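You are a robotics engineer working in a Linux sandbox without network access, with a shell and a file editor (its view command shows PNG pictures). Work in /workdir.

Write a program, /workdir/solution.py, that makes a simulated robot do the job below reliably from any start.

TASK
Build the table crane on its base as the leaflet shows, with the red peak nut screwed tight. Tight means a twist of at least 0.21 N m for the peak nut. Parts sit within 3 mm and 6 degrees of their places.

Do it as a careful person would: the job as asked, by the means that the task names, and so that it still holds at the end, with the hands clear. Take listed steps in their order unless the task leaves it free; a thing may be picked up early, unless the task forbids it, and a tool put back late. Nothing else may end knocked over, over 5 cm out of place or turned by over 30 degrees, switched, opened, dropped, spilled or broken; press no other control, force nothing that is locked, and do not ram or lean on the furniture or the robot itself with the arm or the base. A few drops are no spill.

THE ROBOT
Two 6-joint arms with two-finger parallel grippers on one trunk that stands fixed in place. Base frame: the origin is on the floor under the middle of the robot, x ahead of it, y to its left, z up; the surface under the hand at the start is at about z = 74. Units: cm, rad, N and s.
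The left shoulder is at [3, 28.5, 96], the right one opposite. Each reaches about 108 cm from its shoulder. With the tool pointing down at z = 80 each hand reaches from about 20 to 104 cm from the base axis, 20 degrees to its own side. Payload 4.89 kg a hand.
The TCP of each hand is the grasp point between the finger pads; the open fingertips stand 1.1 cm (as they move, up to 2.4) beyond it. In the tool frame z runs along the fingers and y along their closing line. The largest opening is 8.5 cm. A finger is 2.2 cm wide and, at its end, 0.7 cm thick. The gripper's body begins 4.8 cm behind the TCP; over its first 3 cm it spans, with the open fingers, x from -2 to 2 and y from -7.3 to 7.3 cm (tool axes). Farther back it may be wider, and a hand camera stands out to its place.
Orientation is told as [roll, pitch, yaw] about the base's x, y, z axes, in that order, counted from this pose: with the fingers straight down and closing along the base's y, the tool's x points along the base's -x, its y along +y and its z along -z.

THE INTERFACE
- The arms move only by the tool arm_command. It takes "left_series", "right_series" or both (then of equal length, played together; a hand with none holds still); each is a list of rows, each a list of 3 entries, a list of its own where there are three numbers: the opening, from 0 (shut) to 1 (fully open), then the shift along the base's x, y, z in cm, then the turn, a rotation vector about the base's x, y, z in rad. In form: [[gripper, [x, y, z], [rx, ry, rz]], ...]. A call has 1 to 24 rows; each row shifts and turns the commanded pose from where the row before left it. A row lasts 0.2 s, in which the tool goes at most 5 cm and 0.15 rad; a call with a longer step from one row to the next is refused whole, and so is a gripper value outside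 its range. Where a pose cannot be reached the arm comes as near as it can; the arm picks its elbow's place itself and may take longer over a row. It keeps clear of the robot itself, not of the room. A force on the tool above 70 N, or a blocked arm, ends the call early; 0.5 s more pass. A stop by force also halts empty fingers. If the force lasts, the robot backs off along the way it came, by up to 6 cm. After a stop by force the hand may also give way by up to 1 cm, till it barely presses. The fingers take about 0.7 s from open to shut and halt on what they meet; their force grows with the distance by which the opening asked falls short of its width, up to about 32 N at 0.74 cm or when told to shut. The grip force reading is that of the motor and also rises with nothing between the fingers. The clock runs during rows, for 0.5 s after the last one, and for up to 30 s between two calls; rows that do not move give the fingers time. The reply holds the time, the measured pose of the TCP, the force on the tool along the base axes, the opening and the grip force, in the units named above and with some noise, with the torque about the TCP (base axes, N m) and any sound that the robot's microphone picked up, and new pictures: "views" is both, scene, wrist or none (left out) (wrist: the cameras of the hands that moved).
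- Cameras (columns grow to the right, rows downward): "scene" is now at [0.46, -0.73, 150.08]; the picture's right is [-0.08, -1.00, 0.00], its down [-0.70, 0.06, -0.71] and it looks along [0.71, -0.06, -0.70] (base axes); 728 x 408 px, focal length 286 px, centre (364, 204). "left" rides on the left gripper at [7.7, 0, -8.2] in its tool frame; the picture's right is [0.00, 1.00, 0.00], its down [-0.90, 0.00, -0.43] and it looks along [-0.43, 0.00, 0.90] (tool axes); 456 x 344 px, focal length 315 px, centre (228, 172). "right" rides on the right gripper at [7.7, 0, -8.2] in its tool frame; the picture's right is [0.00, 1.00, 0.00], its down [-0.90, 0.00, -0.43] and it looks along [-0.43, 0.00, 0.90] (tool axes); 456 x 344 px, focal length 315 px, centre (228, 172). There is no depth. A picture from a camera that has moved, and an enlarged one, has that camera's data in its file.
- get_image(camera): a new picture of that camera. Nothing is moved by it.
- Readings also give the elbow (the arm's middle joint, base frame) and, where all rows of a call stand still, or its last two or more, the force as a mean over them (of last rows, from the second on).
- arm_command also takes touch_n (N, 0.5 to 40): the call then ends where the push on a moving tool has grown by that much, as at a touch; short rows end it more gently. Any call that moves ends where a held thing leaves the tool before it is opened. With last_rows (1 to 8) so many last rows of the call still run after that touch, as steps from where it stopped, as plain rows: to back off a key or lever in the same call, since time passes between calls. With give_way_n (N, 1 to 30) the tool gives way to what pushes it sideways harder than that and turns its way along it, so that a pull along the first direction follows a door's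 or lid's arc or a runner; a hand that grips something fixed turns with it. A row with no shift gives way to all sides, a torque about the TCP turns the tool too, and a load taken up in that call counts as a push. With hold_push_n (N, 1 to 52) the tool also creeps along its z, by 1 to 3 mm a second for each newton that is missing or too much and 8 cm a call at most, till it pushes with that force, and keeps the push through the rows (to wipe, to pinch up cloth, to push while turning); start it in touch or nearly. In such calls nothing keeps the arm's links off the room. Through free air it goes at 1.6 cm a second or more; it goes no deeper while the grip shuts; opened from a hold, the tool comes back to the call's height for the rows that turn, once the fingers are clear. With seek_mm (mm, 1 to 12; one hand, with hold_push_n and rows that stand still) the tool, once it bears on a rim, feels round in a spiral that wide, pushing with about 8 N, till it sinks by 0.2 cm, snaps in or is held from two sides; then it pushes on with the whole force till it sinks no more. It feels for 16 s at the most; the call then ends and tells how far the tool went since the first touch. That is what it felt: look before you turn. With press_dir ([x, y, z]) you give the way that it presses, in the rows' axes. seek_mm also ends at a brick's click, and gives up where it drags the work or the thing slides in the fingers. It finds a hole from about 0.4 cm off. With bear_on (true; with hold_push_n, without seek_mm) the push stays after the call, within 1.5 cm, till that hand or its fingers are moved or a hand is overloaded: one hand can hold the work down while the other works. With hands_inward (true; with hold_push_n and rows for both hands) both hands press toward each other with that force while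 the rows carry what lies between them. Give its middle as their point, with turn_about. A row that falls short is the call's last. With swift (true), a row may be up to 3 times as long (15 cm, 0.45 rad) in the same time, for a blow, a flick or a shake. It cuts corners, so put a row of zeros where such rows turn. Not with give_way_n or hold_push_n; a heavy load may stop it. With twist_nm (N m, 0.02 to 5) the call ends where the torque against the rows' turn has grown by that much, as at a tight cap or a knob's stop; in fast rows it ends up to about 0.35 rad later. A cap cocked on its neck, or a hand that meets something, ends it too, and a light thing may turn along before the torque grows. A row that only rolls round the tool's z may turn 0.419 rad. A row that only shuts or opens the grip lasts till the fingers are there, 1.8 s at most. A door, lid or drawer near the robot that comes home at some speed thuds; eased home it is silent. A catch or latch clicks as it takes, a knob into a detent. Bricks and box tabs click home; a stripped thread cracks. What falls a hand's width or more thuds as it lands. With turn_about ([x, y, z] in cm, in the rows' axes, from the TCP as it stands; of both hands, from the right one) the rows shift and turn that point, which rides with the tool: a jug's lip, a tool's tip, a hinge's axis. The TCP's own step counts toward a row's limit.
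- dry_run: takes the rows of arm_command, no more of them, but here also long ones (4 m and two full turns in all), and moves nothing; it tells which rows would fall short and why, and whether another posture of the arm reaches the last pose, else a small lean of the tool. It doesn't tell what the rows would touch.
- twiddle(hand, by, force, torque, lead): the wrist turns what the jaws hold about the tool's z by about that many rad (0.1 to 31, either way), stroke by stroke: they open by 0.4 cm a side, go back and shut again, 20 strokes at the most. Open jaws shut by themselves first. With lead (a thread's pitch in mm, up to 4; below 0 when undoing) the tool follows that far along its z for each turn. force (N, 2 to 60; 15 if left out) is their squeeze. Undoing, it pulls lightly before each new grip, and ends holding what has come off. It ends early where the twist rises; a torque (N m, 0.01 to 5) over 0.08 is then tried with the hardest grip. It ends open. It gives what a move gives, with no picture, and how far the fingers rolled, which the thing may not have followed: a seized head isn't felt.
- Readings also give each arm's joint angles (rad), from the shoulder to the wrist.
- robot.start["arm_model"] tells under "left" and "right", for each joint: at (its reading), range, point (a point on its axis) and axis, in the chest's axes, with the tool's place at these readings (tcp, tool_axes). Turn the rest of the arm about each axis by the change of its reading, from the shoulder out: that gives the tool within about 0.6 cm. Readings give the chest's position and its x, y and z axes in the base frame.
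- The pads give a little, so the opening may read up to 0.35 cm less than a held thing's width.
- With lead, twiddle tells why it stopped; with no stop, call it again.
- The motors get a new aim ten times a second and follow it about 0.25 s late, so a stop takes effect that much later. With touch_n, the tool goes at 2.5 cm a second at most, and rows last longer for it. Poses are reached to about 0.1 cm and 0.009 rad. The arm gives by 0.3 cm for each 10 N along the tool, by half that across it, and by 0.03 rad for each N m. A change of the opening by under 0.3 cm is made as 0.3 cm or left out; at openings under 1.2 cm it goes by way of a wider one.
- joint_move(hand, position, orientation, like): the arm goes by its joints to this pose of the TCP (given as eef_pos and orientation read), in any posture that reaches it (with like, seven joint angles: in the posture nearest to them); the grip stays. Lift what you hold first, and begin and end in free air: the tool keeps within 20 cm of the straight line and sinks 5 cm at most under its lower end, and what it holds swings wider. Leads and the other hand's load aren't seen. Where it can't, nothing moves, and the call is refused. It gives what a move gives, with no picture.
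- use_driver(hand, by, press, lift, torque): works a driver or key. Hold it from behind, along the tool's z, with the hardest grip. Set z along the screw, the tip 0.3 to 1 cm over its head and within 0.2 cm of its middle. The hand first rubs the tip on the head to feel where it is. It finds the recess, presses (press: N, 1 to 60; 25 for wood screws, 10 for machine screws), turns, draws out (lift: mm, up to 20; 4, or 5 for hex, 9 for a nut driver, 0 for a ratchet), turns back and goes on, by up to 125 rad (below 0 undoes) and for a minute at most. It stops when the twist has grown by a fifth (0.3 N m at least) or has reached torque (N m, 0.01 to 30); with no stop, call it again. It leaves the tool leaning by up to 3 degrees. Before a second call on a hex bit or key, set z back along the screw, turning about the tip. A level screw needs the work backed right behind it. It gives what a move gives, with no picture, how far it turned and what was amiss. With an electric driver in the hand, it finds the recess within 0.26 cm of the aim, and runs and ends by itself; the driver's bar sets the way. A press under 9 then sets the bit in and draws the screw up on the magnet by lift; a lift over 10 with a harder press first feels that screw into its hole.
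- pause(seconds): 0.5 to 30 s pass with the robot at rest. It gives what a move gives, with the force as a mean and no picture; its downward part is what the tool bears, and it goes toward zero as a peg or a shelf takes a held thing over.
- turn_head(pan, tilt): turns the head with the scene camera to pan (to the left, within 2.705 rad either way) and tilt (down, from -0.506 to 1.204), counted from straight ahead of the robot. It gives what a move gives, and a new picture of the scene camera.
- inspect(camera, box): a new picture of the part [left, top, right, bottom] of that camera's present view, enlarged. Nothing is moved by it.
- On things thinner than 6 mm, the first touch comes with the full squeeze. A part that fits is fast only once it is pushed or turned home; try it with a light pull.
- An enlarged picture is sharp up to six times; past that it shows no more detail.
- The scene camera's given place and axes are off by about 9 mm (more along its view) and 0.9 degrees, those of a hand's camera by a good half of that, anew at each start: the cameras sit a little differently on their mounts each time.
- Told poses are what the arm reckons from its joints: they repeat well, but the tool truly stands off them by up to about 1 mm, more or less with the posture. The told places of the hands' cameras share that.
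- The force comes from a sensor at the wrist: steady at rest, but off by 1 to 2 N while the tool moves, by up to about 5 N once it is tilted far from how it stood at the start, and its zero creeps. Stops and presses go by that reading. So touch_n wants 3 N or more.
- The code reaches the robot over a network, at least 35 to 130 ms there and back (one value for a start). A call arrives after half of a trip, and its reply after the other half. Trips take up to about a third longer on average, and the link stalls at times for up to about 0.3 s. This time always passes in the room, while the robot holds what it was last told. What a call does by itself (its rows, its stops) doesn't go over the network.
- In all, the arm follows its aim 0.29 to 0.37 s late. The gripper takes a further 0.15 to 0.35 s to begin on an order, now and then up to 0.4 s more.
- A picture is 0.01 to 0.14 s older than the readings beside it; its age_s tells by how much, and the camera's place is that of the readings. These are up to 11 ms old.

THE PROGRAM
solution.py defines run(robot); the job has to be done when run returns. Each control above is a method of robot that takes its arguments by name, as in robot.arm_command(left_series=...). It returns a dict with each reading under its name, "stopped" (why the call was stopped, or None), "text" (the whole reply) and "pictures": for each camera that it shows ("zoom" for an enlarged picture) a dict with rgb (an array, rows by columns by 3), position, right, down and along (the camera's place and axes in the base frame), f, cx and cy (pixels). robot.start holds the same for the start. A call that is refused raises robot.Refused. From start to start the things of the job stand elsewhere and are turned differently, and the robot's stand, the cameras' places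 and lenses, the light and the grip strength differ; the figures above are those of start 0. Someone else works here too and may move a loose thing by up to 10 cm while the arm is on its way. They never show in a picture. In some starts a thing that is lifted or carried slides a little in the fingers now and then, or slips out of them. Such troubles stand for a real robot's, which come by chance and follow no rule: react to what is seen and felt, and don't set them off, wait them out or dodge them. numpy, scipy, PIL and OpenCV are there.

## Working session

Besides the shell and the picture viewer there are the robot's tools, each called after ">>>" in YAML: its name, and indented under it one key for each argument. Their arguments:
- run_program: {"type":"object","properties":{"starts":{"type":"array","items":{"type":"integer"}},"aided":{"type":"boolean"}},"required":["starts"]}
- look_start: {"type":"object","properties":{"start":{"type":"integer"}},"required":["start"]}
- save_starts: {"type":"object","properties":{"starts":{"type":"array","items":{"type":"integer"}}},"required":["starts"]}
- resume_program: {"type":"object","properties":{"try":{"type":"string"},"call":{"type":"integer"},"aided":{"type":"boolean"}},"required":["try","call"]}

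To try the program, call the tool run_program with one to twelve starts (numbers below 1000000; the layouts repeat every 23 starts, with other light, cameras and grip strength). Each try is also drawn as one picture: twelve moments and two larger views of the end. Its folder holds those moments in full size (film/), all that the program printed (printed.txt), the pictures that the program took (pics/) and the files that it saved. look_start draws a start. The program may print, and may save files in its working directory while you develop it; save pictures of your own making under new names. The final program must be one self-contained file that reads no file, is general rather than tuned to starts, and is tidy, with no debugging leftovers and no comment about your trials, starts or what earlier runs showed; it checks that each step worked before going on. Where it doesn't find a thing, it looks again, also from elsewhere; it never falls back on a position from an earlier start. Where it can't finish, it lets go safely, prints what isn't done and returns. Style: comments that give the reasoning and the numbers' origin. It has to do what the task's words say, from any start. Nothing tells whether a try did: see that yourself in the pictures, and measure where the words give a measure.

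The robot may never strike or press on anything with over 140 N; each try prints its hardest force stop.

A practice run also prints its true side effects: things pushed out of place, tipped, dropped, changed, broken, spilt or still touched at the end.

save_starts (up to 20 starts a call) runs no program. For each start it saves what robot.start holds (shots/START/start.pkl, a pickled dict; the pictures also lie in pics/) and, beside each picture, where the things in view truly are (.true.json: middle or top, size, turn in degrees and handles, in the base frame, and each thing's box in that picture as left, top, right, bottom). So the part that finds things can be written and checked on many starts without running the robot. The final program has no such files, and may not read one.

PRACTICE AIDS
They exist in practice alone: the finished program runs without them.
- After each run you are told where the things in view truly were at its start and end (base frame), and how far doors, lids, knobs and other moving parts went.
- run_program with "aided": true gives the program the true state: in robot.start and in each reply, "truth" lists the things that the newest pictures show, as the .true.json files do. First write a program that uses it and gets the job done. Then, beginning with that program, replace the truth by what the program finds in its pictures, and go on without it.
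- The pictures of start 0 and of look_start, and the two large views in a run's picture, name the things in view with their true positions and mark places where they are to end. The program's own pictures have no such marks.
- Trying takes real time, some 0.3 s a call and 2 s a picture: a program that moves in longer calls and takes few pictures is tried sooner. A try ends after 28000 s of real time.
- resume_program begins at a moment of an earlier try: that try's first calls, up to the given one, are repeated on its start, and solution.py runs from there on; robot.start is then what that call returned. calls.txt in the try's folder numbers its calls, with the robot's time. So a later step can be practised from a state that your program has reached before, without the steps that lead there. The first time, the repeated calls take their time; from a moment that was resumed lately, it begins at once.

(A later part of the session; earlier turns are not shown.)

>>> run_program:
  starts: [72,20,43,44,45,76,77]
  aided: true

```text
start 72: the program ran to its end; ended at 1802 s after 511 calls; force stops 1, the hardest at 74 N; side effects: none; picture: runs/031_start72/film.png
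truly, at the start (base frame, cm): crane base middle [82.6, -3.9, 75.9], turned -83.0 degrees; ballast slab middle [64.8, 30.0, 74.8], turned -73.0 degrees; ballast slab middle [65.1, 21.8, 74.8], turned -86.0 degrees; ballast slab middle [80.0, 27.5, 74.8], turned 68.0 degrees; ballast slab middle [74.1, 12.3, 74.8], turned 173.0 degrees; mast section middle [84.1, -40.3, 77.3], turned -36.0 degrees; mast section middle [93.5, -19.0, 77.3], turned 95.0 degrees; mast section middle [74.4, -39.5, 77.3], turned -142.0 degrees; slewing deck middle [71.1, -24.3, 76.7], turned 141.0 degrees; crane jib middle [98.3, 10.4, 75.1], turned 91.0 degrees; crane cab middle [85.9, -19.2, 75.5], turned 130.0 degrees; counterweight middle [94.9, 32.9, 75.5], turned 131.0 degrees; counterweight middle [83.0, 12.6, 75.5], turned -44.0 degrees; crane winch middle [89.4, 28.1, 75.5], turned 40.0 degrees; hook block middle [68.0, 2.3, 74.9], turned -2.0 degrees; peak nut middle [66.7, -36.7, 75.3], turned 25.0 degrees
truly, at the end (base frame, cm): crane base middle [81.4, -3.9, 75.9], turned -83.0 degrees; ballast slab middle [80.8, 1.8, 75.8], turned -83.0 degrees; ballast slab middle [82.1, -9.7, 75.8], turned 97.0 degrees; ballast slab middle [80.7, 1.9, 77.4], turned 97.0 degrees; ballast slab middle [82.1, -9.7, 77.4], turned 97.0 degrees; mast section middle [81.4, -3.9, 78.9], turned 7.0 degrees; mast section middle [91.3, -16.1, 76.2], turned -40.0 degrees; mast section middle [95.8, -2.0, 76.2], turned -85.0 degrees; slewing deck middle [89.3, -7.2, 78.0], turned -102.0 degrees; crane jib middle [65.3, -44.0, 75.1], turned -179.0 degrees; crane cab middle [85.4, -20.9, 75.5], turned 142.0 degrees; counterweight middle [94.9, 32.9, 75.5], turned 131.0 degrees; counterweight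 middle [83.0, 12.6, 75.5], turned -44.0 degrees; crane winch middle [89.4, 28.1, 75.5], turned 40.0 degrees; hook block middle [68.0, 2.3, 74.9], turned -2.0 degrees; peak nut middle [75.6, 15.7, 75.3], turned 57.0 degrees
42 105s Step 1: the slab has left the fingers.
100 230s Step 4: the slab has left the fingers.
226 514s Step 10: the nut has left the fingers.
274 614s Step 11: the jib is not where it was.
284 635s Step 11: the deck is no longer in its place.
299 699s Step 8: need at least one array to concatenate.
323 862s Step 8: need at least one array to concatenate.
335 978s Step 8: the right hand was held up on its way: stopped in row 16 (right hand): the force on the tool passed its limit at 74 N (the readings are from after the stop); the commanded pose is now the measured one.
375 1172s Step 8: need at least one array to concatenate.
429 1452s Step 8: need at least one array to concatenate.
498 1767s Step 8: the deck is nowhere to be seen.
STOP dev time limit
calls 511 t 1801.8 cpu 1393 real 4617 MB 497

start 20: the program ran to its end; ended at 1098 s after 443 calls; force stops 0; side effects: none; picture: runs/031_start20/film.png
truly, at the start (base frame, cm): crane base middle [83.6, -5.0, 75.9], turned -90.0 degrees; ballast slab middle [76.3, 19.9, 74.8], turned 80.0 degrees; ballast slab middle [99.9, 20.3, 74.8], turned -144.0 degrees; ballast slab middle [71.7, -20.0, 74.8], turned 131.0 degrees; ballast slab middle [88.1, 21.6, 74.8], turned 41.0 degrees; mast section middle [76.3, 8.0, 77.3], turned 116.0 degrees; mast section middle [87.5, -27.7, 77.3], turned -56.0 degrees; mast section middle [65.6, -38.1, 77.3], turned 9.0 degrees; slewing deck middle [74.2, -41.3, 76.7], turned -142.0 degrees; crane jib middle [97.9, -12.1, 75.1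], turned -79.0 degrees; crane cab middle [82.4, -18.9, 75.5], turned 155.0 degrees; counterweight middle [68.7, 5.0, 75.5], turned -122.0 degrees; counterweight middle [65.8, 26.9, 75.5], turned -109.0 degrees; crane winch middle [85.6, 12.2, 75.5], turned 101.0 degrees; hook block middle [84.5, -48.1, 74.9], turned 167.0 degrees; peak nut middle [96.5, -35.4, 75.3], turned 101.0 degrees
truly, at the end (base frame, cm): crane base middle [82.4, -5.1, 75.9], turned -90.0 degrees; ballast slab middle [82.5, 0.7, 75.8], turned 89.0 degrees; ballast slab middle [82.4, 0.7, 77.4], turned -90.0 degrees; ballast slab middle [82.4, -10.9, 75.8], turned 90.0 degrees; ballast slab middle [82.4, -10.9, 77.4], turned 90.0 degrees; mast section middle [82.4, -5.1, 78.9], turned 90.0 degrees; mast section middle [82.4, -5.1, 89.7], turned -88.0 degrees; mast section middle [82.4, -5.1, 84.3], turned 1.0 degrees; slewing deck middle [81.1, -5.2, 94.5], turned -88.0 degrees; crane jib middle [82.4, -8.7, 95.2], turned -90.0 degrees; crane cab middle [78.6, -5.3, 95.6], turned 92.0 degrees; counterweight middle [82.4, 5.6, 96.0], turned -90.0 degrees; counterweight middle [82.4, 3.8, 96.0], turned 90.0 degrees; crane winch middle [82.4, 0.5, 96.0], turned 90.0 degrees; hook block middle [82.4, -22.6, 93.4], turned 178.0 degrees; peak nut middle [82.4, -5.1, 98.5], turned -171.0 degrees
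48 115s Step 1: the slab is no longer where it was.
442 1092s The crane is built and its nut is tight.
calls 443 t 1097.8 cpu 116 real 2843 MB 392

start 43: the program ran to its end; ended at 1029 s after 431 calls; force stops 0; side effects: none; picture: runs/031_start43/film.png
truly, at the start (base frame, cm): crane base middle [83.6, -5.0, 75.9], turned -90.0 degrees; ballast slab middle [76.3, 19.9, 74.8], turned 80.0 degrees; ballast slab middle [71.7, -20.0, 74.8], turned 131.0 degrees; ballast slab middle [88.1, 21.6, 74.8], turned 41.0 degrees; mast section middle [76.3, 8.0, 77.3], turned 116.0 degrees; mast section middle [87.5, -27.7, 77.3], turned -56.0 degrees; mast section middle [65.6, -38.1, 77.3], turned 9.0 degrees; slewing deck middle [74.2, -41.3, 76.7], turned -142.0 degrees; crane jib middle [97.9, -12.1, 75.1], turned -79.0 degrees; crane cab middle [82.4, -18.9, 75.5], turned 155.0 degrees; counterweight middle [68.7, 5.0, 75.5], turned -122.0 degrees; counterweight middle [65.8, 26.9, 75.5], turned -109.0 degrees; crane winch middle [85.6, 12.2, 75.5], turned 101.0 degrees; hook block middle [84.5, -48.1, 74.9], turned 167.0 degrees; peak nut middle [96.5, -35.4, 75.3], turned 101.0 degrees
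truly, at the end (base frame, cm): crane base middle [82.3, -5.1, 75.9], turned -91.0 degrees; ballast slab middle [82.4, 0.7, 75.8], turned 89.0 degrees; ballast slab middle [82.4, 0.7, 77.4], turned -91.0 degrees; ballast slab middle [82.3, -10.8, 75.8], turned 89.0 degrees; ballast slab middle [82.3, -10.9, 77.4], turned 90.0 degrees; mast section middle [82.4, -5.0, 78.9], turned 89.0 degrees; mast section middle [82.4, -5.0, 89.7], turned -91.0 degrees; mast section middle [82.4, -5.0, 84.3], turned -1.0 degrees; slewing deck middle [81.0, -5.0, 94.5], turned -91.0 degrees; crane jib middle [82.3, -8.6, 95.2], turned -91.0 degrees; crane cab middle [78.5, -5.0, 95.6], turned 89.0 degrees; counterweight middle [82.5, 5.7, 96.0], turned -91.0 degrees; counterweight middle [82.5, 3.9, 96.0], turned 89.0 degrees; crane winch middle [82.4, 0.7, 96.0], turned 90.0 degrees; hook block middle [82.1, -22.5, 93.4], turned 175.0 degrees; peak nut middle [82.4, -5.0, 98.5], turned -60.0 degrees
207 442s Step 10: the nut has left the fingers.
430 1023s The crane is built and its nut is tight.
calls 431 t 1028.9 cpu 115 real 2961 MB 595

start 44: the program ran to its end; ended at 1099 s after 428 calls; force stops 0; side effects: none; picture: runs/031_start44/film.png
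truly, at the start (base frame, cm): crane base middle [77.6, -5.0, 75.9], turned -103.0 degrees; ballast slab middle [63.9, 7.5, 74.8], turned 172.0 degrees; ballast slab middle [65.6, 29.0, 74.8], turned -10.0 degrees; ballast slab middle [82.0, 47.7, 74.8], turned -157.0 degrees; ballast slab middle [79.1, 20.0, 74.8], turned -173.0 degrees; mast section middle [96.5, -21.3, 77.3], turned 81.0 degrees; mast section middle [70.2, -19.4, 77.3], turned 4.0 degrees; mast section middle [71.8, -42.1, 77.3], turned -164.0 degrees; slewing deck middle [92.4, -37.4, 76.7], turned -46.0 degrees; crane jib middle [92.9, 5.1, 75.1], turned -76.0 degrees; crane cab middle [74.4, -30.1, 75.5], turned 93.0 degrees; counterweight middle [91.7, 35.4, 75.5], turned -154.0 degrees; counterweight middle [74.4, 8.8, 75.5], turned -104.0 degrees; crane winch middle [87.1, 35.8, 75.5], turned -23.0 degrees; hook block middle [62.9, -21.7, 74.9], turned -49.0 degrees; peak nut middle [77.4, -18.6, 75.3], turned -90.0 degrees
truly, at the end (base frame, cm): crane base middle [77.6, -5.0, 75.9], turned -103.0 degrees; ballast slab middle [76.4, -10.7, 75.8], turned 77.0 degrees; ballast slab middle [76.3, -10.7, 77.4], turned -103.0 degrees; ballast slab middle [79.0, 0.7, 77.4], turned -103.0 degrees; ballast slab middle [79.0, 0.6, 75.8], turned -103.0 degrees; mast section middle [77.6, -5.0, 89.7], turned 76.0 degrees; mast section middle [77.6, -5.0, 78.9], turned -14.0 degrees; mast section middle [77.6, -5.0, 84.3], turned 165.0 degrees; slewing deck middle [76.3, -4.7, 94.5], turned -103.0 degrees; crane jib middle [76.8, -8.6, 95.2], turned -103.0 degrees; crane cab middle [73.9, -4.2, 95.6], turned 77.0 degrees; counterweight middle [80.1, 5.4, 96.0], turned 77.0 degrees; counterweight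 middle [79.7, 3.7, 96.0], turned -103.0 degrees; crane winch middle [78.9, 0.4, 96.0], turned -103.0 degrees; hook block middle [73.7, -22.2, 93.4], turned -23.0 degrees; peak nut middle [77.6, -5.0, 98.5], turned 140.0 degrees
43 115s Step 1: the slab is not as wide between the fingers as it should be.
70 179s Step 2: the slab has left the fingers.
220 503s Step 10: the nut has left the fingers.
283 787s Step 11: the winch has left the fingers.
394 1033s Step 15: the counterweight has left the fingers.
427 1093s The crane is built and its nut is tight.
calls 428 t 1098.6 cpu 128 real 2868 MB 572

start 45: the program ran to its end; ended at 1071 s after 422 calls; force stops 0; side effects: none; picture: runs/031_start45/film.png
truly, at the start (base frame, cm): crane base middle [72.7, -30.3, 75.9], turned -171.0 degrees; ballast slab middle [74.2, -14.3, 74.8], turned -166.0 degrees; ballast slab middle [76.2, 16.5, 74.8], turned 85.0 degrees; ballast slab middle [64.1, 12.8, 74.8], turned -107.0 degrees; ballast slab middle [73.7, 0.2, 74.8], turned -126.0 degrees; mast section middle [73.4, -48.0, 77.3], turned -27.0 degrees; mast section middle [63.0, -12.8, 77.3], turned 112.0 degrees; mast section middle [89.6, -24.0, 77.3], turned -16.0 degrees; slewing deck middle [91.3, -46.3, 76.7], turned -76.0 degrees; crane jib middle [93.1, -2.6, 75.1], turned -110.0 degrees; crane cab middle [64.8, -42.5, 75.5], turned -50.0 degrees; counterweight middle [78.6, 7.5, 75.5], turned 165.0 degrees; counterweight middle [68.1, 20.2, 75.5], turned 131.0 degrees; crane winch middle [92.9, 19.3, 75.5], turned 20.0 degrees; hook block middle [81.7, -17.7, 74.9], turned -7.0 degrees; peak nut middle [60.2, -34.3, 75.3], turned -175.0 degrees
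truly, at the end (base frame, cm): crane base middle [72.7, -30.3, 75.9], turned -171.0 degrees; ballast slab middle [66.9, -31.3, 77.4], turned -170.0 degrees; ballast slab middle [78.5, -29.4, 77.4], turned 9.0 degrees; ballast slab middle [67.0, -31.2, 75.8], turned -170.0 degrees; ballast slab middle [78.5, -29.4, 75.8], turned -171.0 degrees; mast section middle [72.7, -30.3, 84.3], turned 10.0 degrees; mast section middle [72.7, -30.3, 78.9], turned 100.0 degrees; mast section middle [72.7, -30.2, 89.7], turned 10.0 degrees; slewing deck middle [72.4, -28.9, 94.5], turned -170.0 degrees; crane jib middle [69.1, -30.8, 95.2], turned -171.0 degrees; crane cab middle [72.0, -26.4, 95.6], turned -170.0 degrees; counterweight middle [83.3, -28.4, 96.0], turned -171.0 degrees; counterweight middle [81.5, -28.7, 96.0], turned -170.0 degrees; crane winch middle [78.3, -29.3, 96.0], turned 10.0 degrees; hook block middle [55.5, -33.1, 93.4], turned 111.0 degrees; peak nut middle [72.7, -30.2, 98.5], turned 110.0 degrees
421 1066s The crane is built and its nut is tight.
calls 422 t 1070.7 cpu 110 real 2786 MB 390

start 76: the program ran to its end; ended at 1015 s after 402 calls; force stops 0; side effects: none; picture: runs/031_start76/film.png
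truly, at the start (base frame, cm): crane base middle [78.5, -7.5, 75.9], turned -90.0 degrees; ballast slab middle [65.2, -2.8, 74.8], turned -38.0 degrees; ballast slab middle [79.9, 9.0, 74.8], turned -137.0 degrees; ballast slab middle [82.8, 23.8, 74.8], turned 102.0 degrees; ballast slab middle [68.4, 8.4, 74.8], turned -19.0 degrees; mast section middle [63.6, -47.7, 77.3], turned -106.0 degrees; mast section middle [92.2, -38.9, 77.3], turned 99.0 degrees; mast section middle [84.7, -22.0, 77.3], turned -37.0 degrees; slewing deck middle [67.7, -28.5, 76.7], turned 86.0 degrees; crane jib middle [93.0, -5.8, 75.1], turned 94.0 degrees; crane cab middle [78.8, -53.3, 75.5], turned -105.0 degrees; counterweight middle [76.1, 30.3, 75.5], turned 24.0 degrees; counterweight middle [94.0, 16.5, 75.5], turned -79.0 degrees; crane winch middle [85.0, 30.9, 75.5], turned -141.0 degrees; hook block middle [68.6, -12.1, 74.9], turned -41.0 degrees; peak nut middle [67.5, -20.7, 75.3], turned -146.0 degrees
truly, at the end (base frame, cm): crane base middle [78.5, -7.5, 75.9], turned -90.0 degrees; ballast slab middle [78.5, -13.3, 75.8], turned -90.0 degrees; ballast slab middle [78.5, -1.7, 77.4], turned -90.0 degrees; ballast slab middle [78.5, -1.7, 75.8], turned 90.0 degrees; ballast slab middle [78.5, -13.3, 77.4], turned -90.0 degrees; mast section middle [78.5, -7.5, 78.9], turned -90.0 degrees; mast section middle [78.5, -7.5, 84.3], turned 90.0 degrees; mast section middle [78.4, -7.5, 89.7], turned 0.0 degrees; slewing deck middle [77.1, -7.5, 94.5], turned -90.0 degrees; crane jib middle [78.4, -11.1, 95.2], turned -90.0 degrees; crane cab middle [74.5, -7.5, 95.6], turned -90.0 degrees; counterweight middle [78.5, 3.2, 96.0], turned -90.0 degrees; counterweight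 middle [78.5, 1.5, 96.0], turned -91.0 degrees; crane winch middle [78.5, -1.9, 96.0], turned 90.0 degrees; hook block middle [78.4, -25.0, 93.4], turned -171.0 degrees; peak nut middle [78.4, -7.5, 98.5], turned -152.0 degrees
130 283s Step 7: the mast is no longer where it was.
401 1009s The crane is built and its nut is tight.
calls 402 t 1014.7 cpu 100 real 2912 MB 393

start 77: the program ran to its end; ended at 1211 s after 541 calls; force stops 0; side effects: none; picture: runs/031_start77/film.png
truly, at the start (base frame, cm): crane base middle [80.7, 4.0, 75.9], turned -178.0 degrees; ballast slab middle [65.7, 33.9, 74.8], turned 16.0 degrees; ballast slab middle [65.8, -2.8, 74.8], turned 145.0 degrees; ballast slab middle [63.1, 18.7, 74.8], turned -155.0 degrees; ballast slab middle [66.1, 52.1, 74.8], turned 144.0 degrees; mast section middle [82.5, -15.3, 77.3], turned 178.0 degrees; mast section middle [100.6, -14.9, 77.3], turned 161.0 degrees; mast section middle [77.2, -35.2, 77.3], turned -151.0 degrees; slewing deck middle [71.1, -14.0, 76.7], turned -81.0 degrees; crane jib middle [93.1, 12.8, 75.1], turned -91.0 degrees; crane cab middle [75.4, -22.6, 75.5], turned 25.0 degrees; counterweight middle [76.5, 31.4, 75.5], turned 9.0 degrees; counterweight middle [77.1, 37.3, 75.5], turned 17.0 degrees; crane winch middle [88.4, 34.7, 75.5], turned 4.0 degrees; peak nut middle [90.0, -13.1, 75.3], turned -43.0 degrees
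truly, at the end (base frame, cm): crane base middle [80.7, 4.0, 75.9], turned -178.0 degrees; ballast slab middle [86.5, 4.3, 77.4], turned 2.0 degrees; ballast slab middle [74.9, 3.7, 75.8], turned -178.0 degrees; ballast slab middle [74.9, 3.7, 77.4], turned -178.0 degrees; ballast slab middle [86.5, 4.2, 75.8], turned 2.0 degrees; mast section middle [80.7, 4.0, 78.9], turned -178.0 degrees; mast section middle [80.8, 4.1, 89.7], turned -177.0 degrees; mast section middle [80.7, 4.0, 84.3], turned -177.0 degrees; slewing deck middle [80.7, 5.4, 94.5], turned -176.0 degrees; crane jib middle [77.2, 3.9, 95.2], turned -177.0 degrees; crane cab middle [80.5, 8.0, 95.6], turned -176.0 degrees; counterweight middle [91.5, 4.5, 96.0], turned 3.0 degrees; counterweight middle [89.7, 4.4, 96.0], turned 3.0 degrees; crane winch middle [86.4, 4.3, 96.0], turned 3.0 degrees; hook block middle [63.3, 3.3, 93.4], turned 104.0 degrees; peak nut middle [80.8, 4.1, 98.5], turned 119.0 degrees
162 319s Step 8: the deck is no longer where it was.
177 356s Step 8: it is not clear how the deck sits in the fingers.
404 946s Step 12: the cab does not go in.
540 1206s The crane is built and its nut is tight.
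calls 541 t 1211.4 cpu 139 real 3146 MB 393
```

```bash
cd /workdir && awk '$1>=208 && $1<=340' runs/031_start72/notes.txt | cut -c1-170
```

```text
208   469 1116 gap 3.00 3.00
208   469 1116 draw in [1.00] False
208   469 1116 way 2 2.19 3.00
211   478 1138 built deck 0.80 0.35 [0.00 -0.02 -0.00] [-0.23 -0.04 0.72]
211   478 1139 in hand jib 0.94 [-0.03 -0.02 -0.03] [-0.28 0.20 -0.05] 3.00
211   478 1139 way 1 0.60 3.00
213   480 1146 built deck 0.84 0.64 [0.00 0.00 -0.01] [0.20 0.30 0.16]
213   480 1147 in hand jib 0.95 [-0.01 -0.01 0.02] [0.04 -0.02 0.00] 3.00
213   480 1147 way 1 0.60 3.00
214   482 1151 above [0.09 -0.02 3.91]
216   490 1184 push [0.03 0.03 0.03]
217   492 1195 way 1 1.60 4.02
219   494 1199 built deck 0.89 0.52 [0.05 0.01 -0.00] [0.18 0.06 -0.40]
219   494 1199 rival 0.93 0 1.45
219   494 1199 seated jib 0.93 0.76 [-0.04 0.01 0.13] [0.09 1.45 0.33]
219   494 1200 move right nut False 2.51 60.00 40.43 
219   494 1200 way 1 3.00 4.02
221   502 1211 way 1 3.00 3.71
223   507 1221 refit nut 0.90 [0.17 0.00]
224   510 1227 at pick None [-0.00 -0.06 0.00]
225   512 1231 gap 2.81 2.78
225   512 1231 draw in [9.00] False
225   512 1231 way 1 2.22 2.81
226   514 1237 stop  (right hand): the held thing left the tool; the [0.80 -2.60 2.90]
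226   514 1237 !! Step 10: the nut has left the fingers.
227   516 1239 way 1 3.00 8.50
229   521 1249 way 1 3.00 8.50
231   525 1257 guess nut 0.82 [66.25 -37.15 75.35] 101.48 True
231   525 1257 tracked nut 0.82 [66.25 -37.15 75.35] 101.48 True
231   525 1257 move right nut False 4.75 100.00 0.41 
232   529 1262 way 1 3.00 3.71
234   534 1270 refit nut 0.85 [0.04 0.00]
235   537 1275 at pick None [-0.01 0.04 -0.01]
236   539 1279 gap 2.69 2.78
236   539 1279 draw in [9.00] [10.00 0.00 0.00]
237   541 1284 way 1 3.00 2.69
239   545 1297 in hand nut 0.82 [0.03 0.05 0.09] [0.04 -0.07 0.23] 2.69
240   549 1306 stop 5 (right hand): the force on the tool changed by [0.40 -1.40 2.00]
240   549 1306 down [0.08 0.02 -0.07]
241   550 1309 way 1 3.00 3.67
243   552 1313 refit nut 0.85 [0.02 0.01]
243   552 1314 move right nut False 1.82 40.00 60.22 
244   555 1319 way 1 3.00 3.67
246   558 1324 refit nut 0.76 [0.07 0.01]
246   558 1324 refit nut 0.73 [0.07 0.01]
246   558 1324 refit nut 0.70 [0.07 0.00]
247   561 1330 at pick None [-0.04 -0.01 0.03]
248   563 1333 gap 2.69 2.78
248   563 1333 draw in [0.50] False
248   563 1333 way 1 3.00 2.69
250   567 1346 in hand nut 0.83 [0.03 0.04 0.04] [0.01 -0.06 -0.01] 2.69
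251   572 1356 stop 6 (right hand): the force on the tool changed by [-0.20 -1.50 -0.10]
251   572 1356 down [-0.02 0.08 -0.06]
252   573 1359 way 1 3.00 3.71
254   575 1363 refit nut 0.86 [0.04 0.00]
254   575 1363 move right nut True 0.20 0.00 0.17 
255   577 1366 way 1 3.00 3.71
257   579 1371 refit nut 0.91 [0.06 0.04]
258   583 1377 at pick None [0.01 0.03 -0.02]
259   584 1380 gap 2.77 2.78
259   584 1380 draw in [0.50] False
259   584 1380 way 2 1.73 2.77
262   594 1413 built jib 0.65 0.25 [-0.02 0.01 0.02] [-0.64 0.57 0.10]
262   594 1413 in hand nut 0.75 [0.49 0.03 1.65] [0.12 -22.03 0.03] 1.99
262   594 1413 way 1 3.00 1.99
264   596 1429 in hand nut 0.62 [1.00 0.01 0.67] [-0.95 -8.32 -0.00] 1.99
264   596 1429 way 1 0.75 1.99
266   598 1446 built jib 0.53 0.53 [0.02 -0.01 0.01] [-0.90 0.11 0.03]
266   598 1447 in hand nut 0.83 [-1.07 0.05 1.78] [1.22 5.01 0.05] 1.99
266   598 1447 way 1 3.00 1.99
268   601 1469 in hand nut 0.89 [-1.35 0.04 2.12] [1.17 9.10 -0.27] 1.99
268   601 1469 way 1 0.75 1.99
269   604 1479 above [-0.09 0.03 1.73]
270   607 1486 push [-0.02 -0.00 0.42]
272   609 1494 way 1 0.78 3.74
274   614 1506 built jib 0.10 0.74 [0.04 0.03 0.01] [0.78 0.09 -0.25]
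274   614 1506 !! Step 11: the jib is not where it was.
275   616 1510 way 1 3.00 8.50
277   619 1516 way 1 3.00 8.50
279   622 1524 built base 0.74 0.62 [0.07 0.12 0.03] [-0.06 0.00 -0.19]
279   622 1524 built slab 0.35 1.99 [-0.01 0.04 0.00] [-0.03 -0.10 -0.95]
279   622 1524 built slab 0.87 1.33 [-0.03 -0.02 -0.00] [-0.12 0.02 -0.49]
279   622 1524 built mast 0.95 0.53 [0.02 0.02 -0.03] [-0.23 -0.03 -2.01]
279   622 1524 built mast 0.86 0.53 [0.07 0.01 -0.02] [-0.27 0.08 -1.50]
279   622 1524 built mast 0.75 0.11 [-0.11 0.16 -0.02] [-0.04 0.27 -0.73]
279   622 1524 built deck 0.18 0.90 [0.15 -0.04 -0.01] [-0.08 -0.35 -1.33]
279   622 1524 built jib 0.03 1.88 [-0.11 -0.07 -0.00] [-0.03 0.10 0.17]
279   622 1524 built nut 0.00 2.00 [0.03 0.12 0.01] [-0.00 0.00 0.07]
279   622 1524 way 1 3.00 8.50
281   628 1538 way 1 3.00 8.50
284   635 1556 built base 0.68 1.23 [-0.01 -0.04 0.02] [-0.04 -0.00 -0.15]
284   635 1557 built slab 0.43 2.60 [-0.06 -0.00 -0.02] [-0.08 -0.10 0.74]
284   635 1557 built slab 0.87 1.98 [0.02 -0.00 -0.02] [0.01 0.00 0.43]
284   635 1557 built mast 0.94 0.53 [0.03 0.01 -0.02] [0.02 0.00 -0.69]
284   635 1557 built mast 0.86 0.54 [0.01 0.01 -0.02] [0.03 0.01 -0.62]
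284   635 1557 built mast 0.74 0.25 [-0.05 0.04 -0.04] [-0.03 0.27 -1.03]
284   635 1557 built deck 0.15 1.76 [0.07 -0.03 -0.03] [-0.10 -0.31 -0.08]
284   635 1558 built jib 0.08 3.41 [0.03 -0.04 0.02] [0.31 0.60 0.42]
284   635 1558 built nut 0.00 4.00 [-0.05 -0.05 0.05] [-0.01 -0.02 0.19]
284   635 1558 !! Step 11: the deck is no longer in its place.
284   635 1558 way 1 3.00 8.50
286   642 1573 way 1 3.00 8.50
288   646 1582 way 1 3.00 8.50
290   649 1589 way 1 3.00 8.50
292   653 1597 refit cab 0.29 [0.09 0.02]
292   653 1597 refit cab 0.26 [0.10 0.00]
292   653 1598 refit cab 0.22 [0.07 0.09]
292   653 1598 gone cab [85.89 -19.27 75.50] 0.29 2.22
292   653 1598 refit winch 0.58 [0.28 0.00]
292   653 1598 refit winch 0.68 [0.46 0.00]
292   653 1598 refit winch 0.65 [0.46 0.00]
292   653 1598 refit counterweight 0.63 [0.48 0.05]
292   653 1598 refit counterweight 0.73 [0.54 0.05]
292   653 1598 refit counterweight 0.68 [0.69 0.06]
292   653 1680 guess jib 0.44 [102.70 -30.66 75.40] 176.45 True
292   653 1680 way 1 3.00 8.50
294   687 1722 way 1 3.00 8.50
296   691 1730 way 1 3.00 8.50
299   699 1764 tracked jib -0.05 [102.67 -30.60 75.40] 178.61 True
299   699 1790 guess cab 0.46 [104.81 20.29 76.94] 136.04 False
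299   699 1790 CRASH   File "/workdir/dev/crane.py", line 2269, in lo     while name in self.missing() and self.track_                                      ~~~~~~~~~~~   
299   699 1790 !! Step 8: need at least one array to concatenate.
299   699 1790 way 1 3.00 8.50
301   733 1835 way 1 3.00 8.50
303   737 1877 way 1 3.00 8.50
306   774 1922 way 1 3.00 8.50
308   778 1958 guess jib 0.59 [83.27 -20.50 80.91] 38.75 False
308   778 1958 way 1 3.00 8.50
310   809 1999 way 1 3.00 8.50
312   814 2006 way 1 3.00 8.50
315   821 2041 tracked jib 0.36 [85.46 -12.65 80.52] 17.34 False
315   821 2060 guess nut 0.80 [76.30 15.87 75.35] 102.40 True
315   821 2060 tracked nut 0.80 [76.30 15.87 75.35] 102.40 True
315   821 2060 way 1 3.00 8.50
317   856 2106 way 1 3.00 8.50
319   858 2111 way 1 3.00 8.50
321   861 2118 way 1 3.00 8.50
323   862 2122 refit nut 0.45 [0.05 0.04]
323   862 2122 refit nut 0.48 [0.19 0.05]
323   862 2122 refit nut 0.71 [0.53 0.13]
323   862 2249 guess cab 0.46 [105.16 21.49 76.60] 48.17 False
323   862 2249 CRASH   File "/workdir/dev/crane.py", line 2269, in lo     while name in self.missing() and self.track_                                      ~~~~~~~~~~~   
323   862 2249 !! Step 8: need at least one array to concatenate.
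323   862 2249 way 1 3.00 8.50
325   895 2298 way 1 3.00 8.50
327   899 2306 refit counterweight 0.85 [0.35 0.03]
327   899 2370 way 1 3.00 8.50
330   936 2431 way 1 3.00 8.50
332   941 2488 guess cab 0.72 [86.05 -19.51 75.50] 0.75 True
332   941 2488 way 1 3.00 8.50
334   974 2535 way 1 3.00 8.70
335   978 2543 stop 6 (right hand): the force on the tool passed its [1.30 2.10 8.50]
335   978 2543 !! Step 8: the right hand was held up on its way: stopped in row 16 (right hand): the force on the tool passed its limit at 74 N (the readings are from aft
335   978 2543 way 1 3.00 8.70
337   982 2553 way 1 3.00 8.50
339   986 2562 refit cab 0.22 [0.06 0.09]
339   986 2562 refit cab 0.19 [0.21 0.26]
339   986 2562 refit cab 0.33 [1.01 0.29]
339   986 2562 gone cab [86.05 -19.51 75.50] 0.21 2.00
339   986 2609 guess jib 0.46 [91.09 -9.04 77.70] 136.99 False
339   986 2609 way 1 3.00 8.50
```

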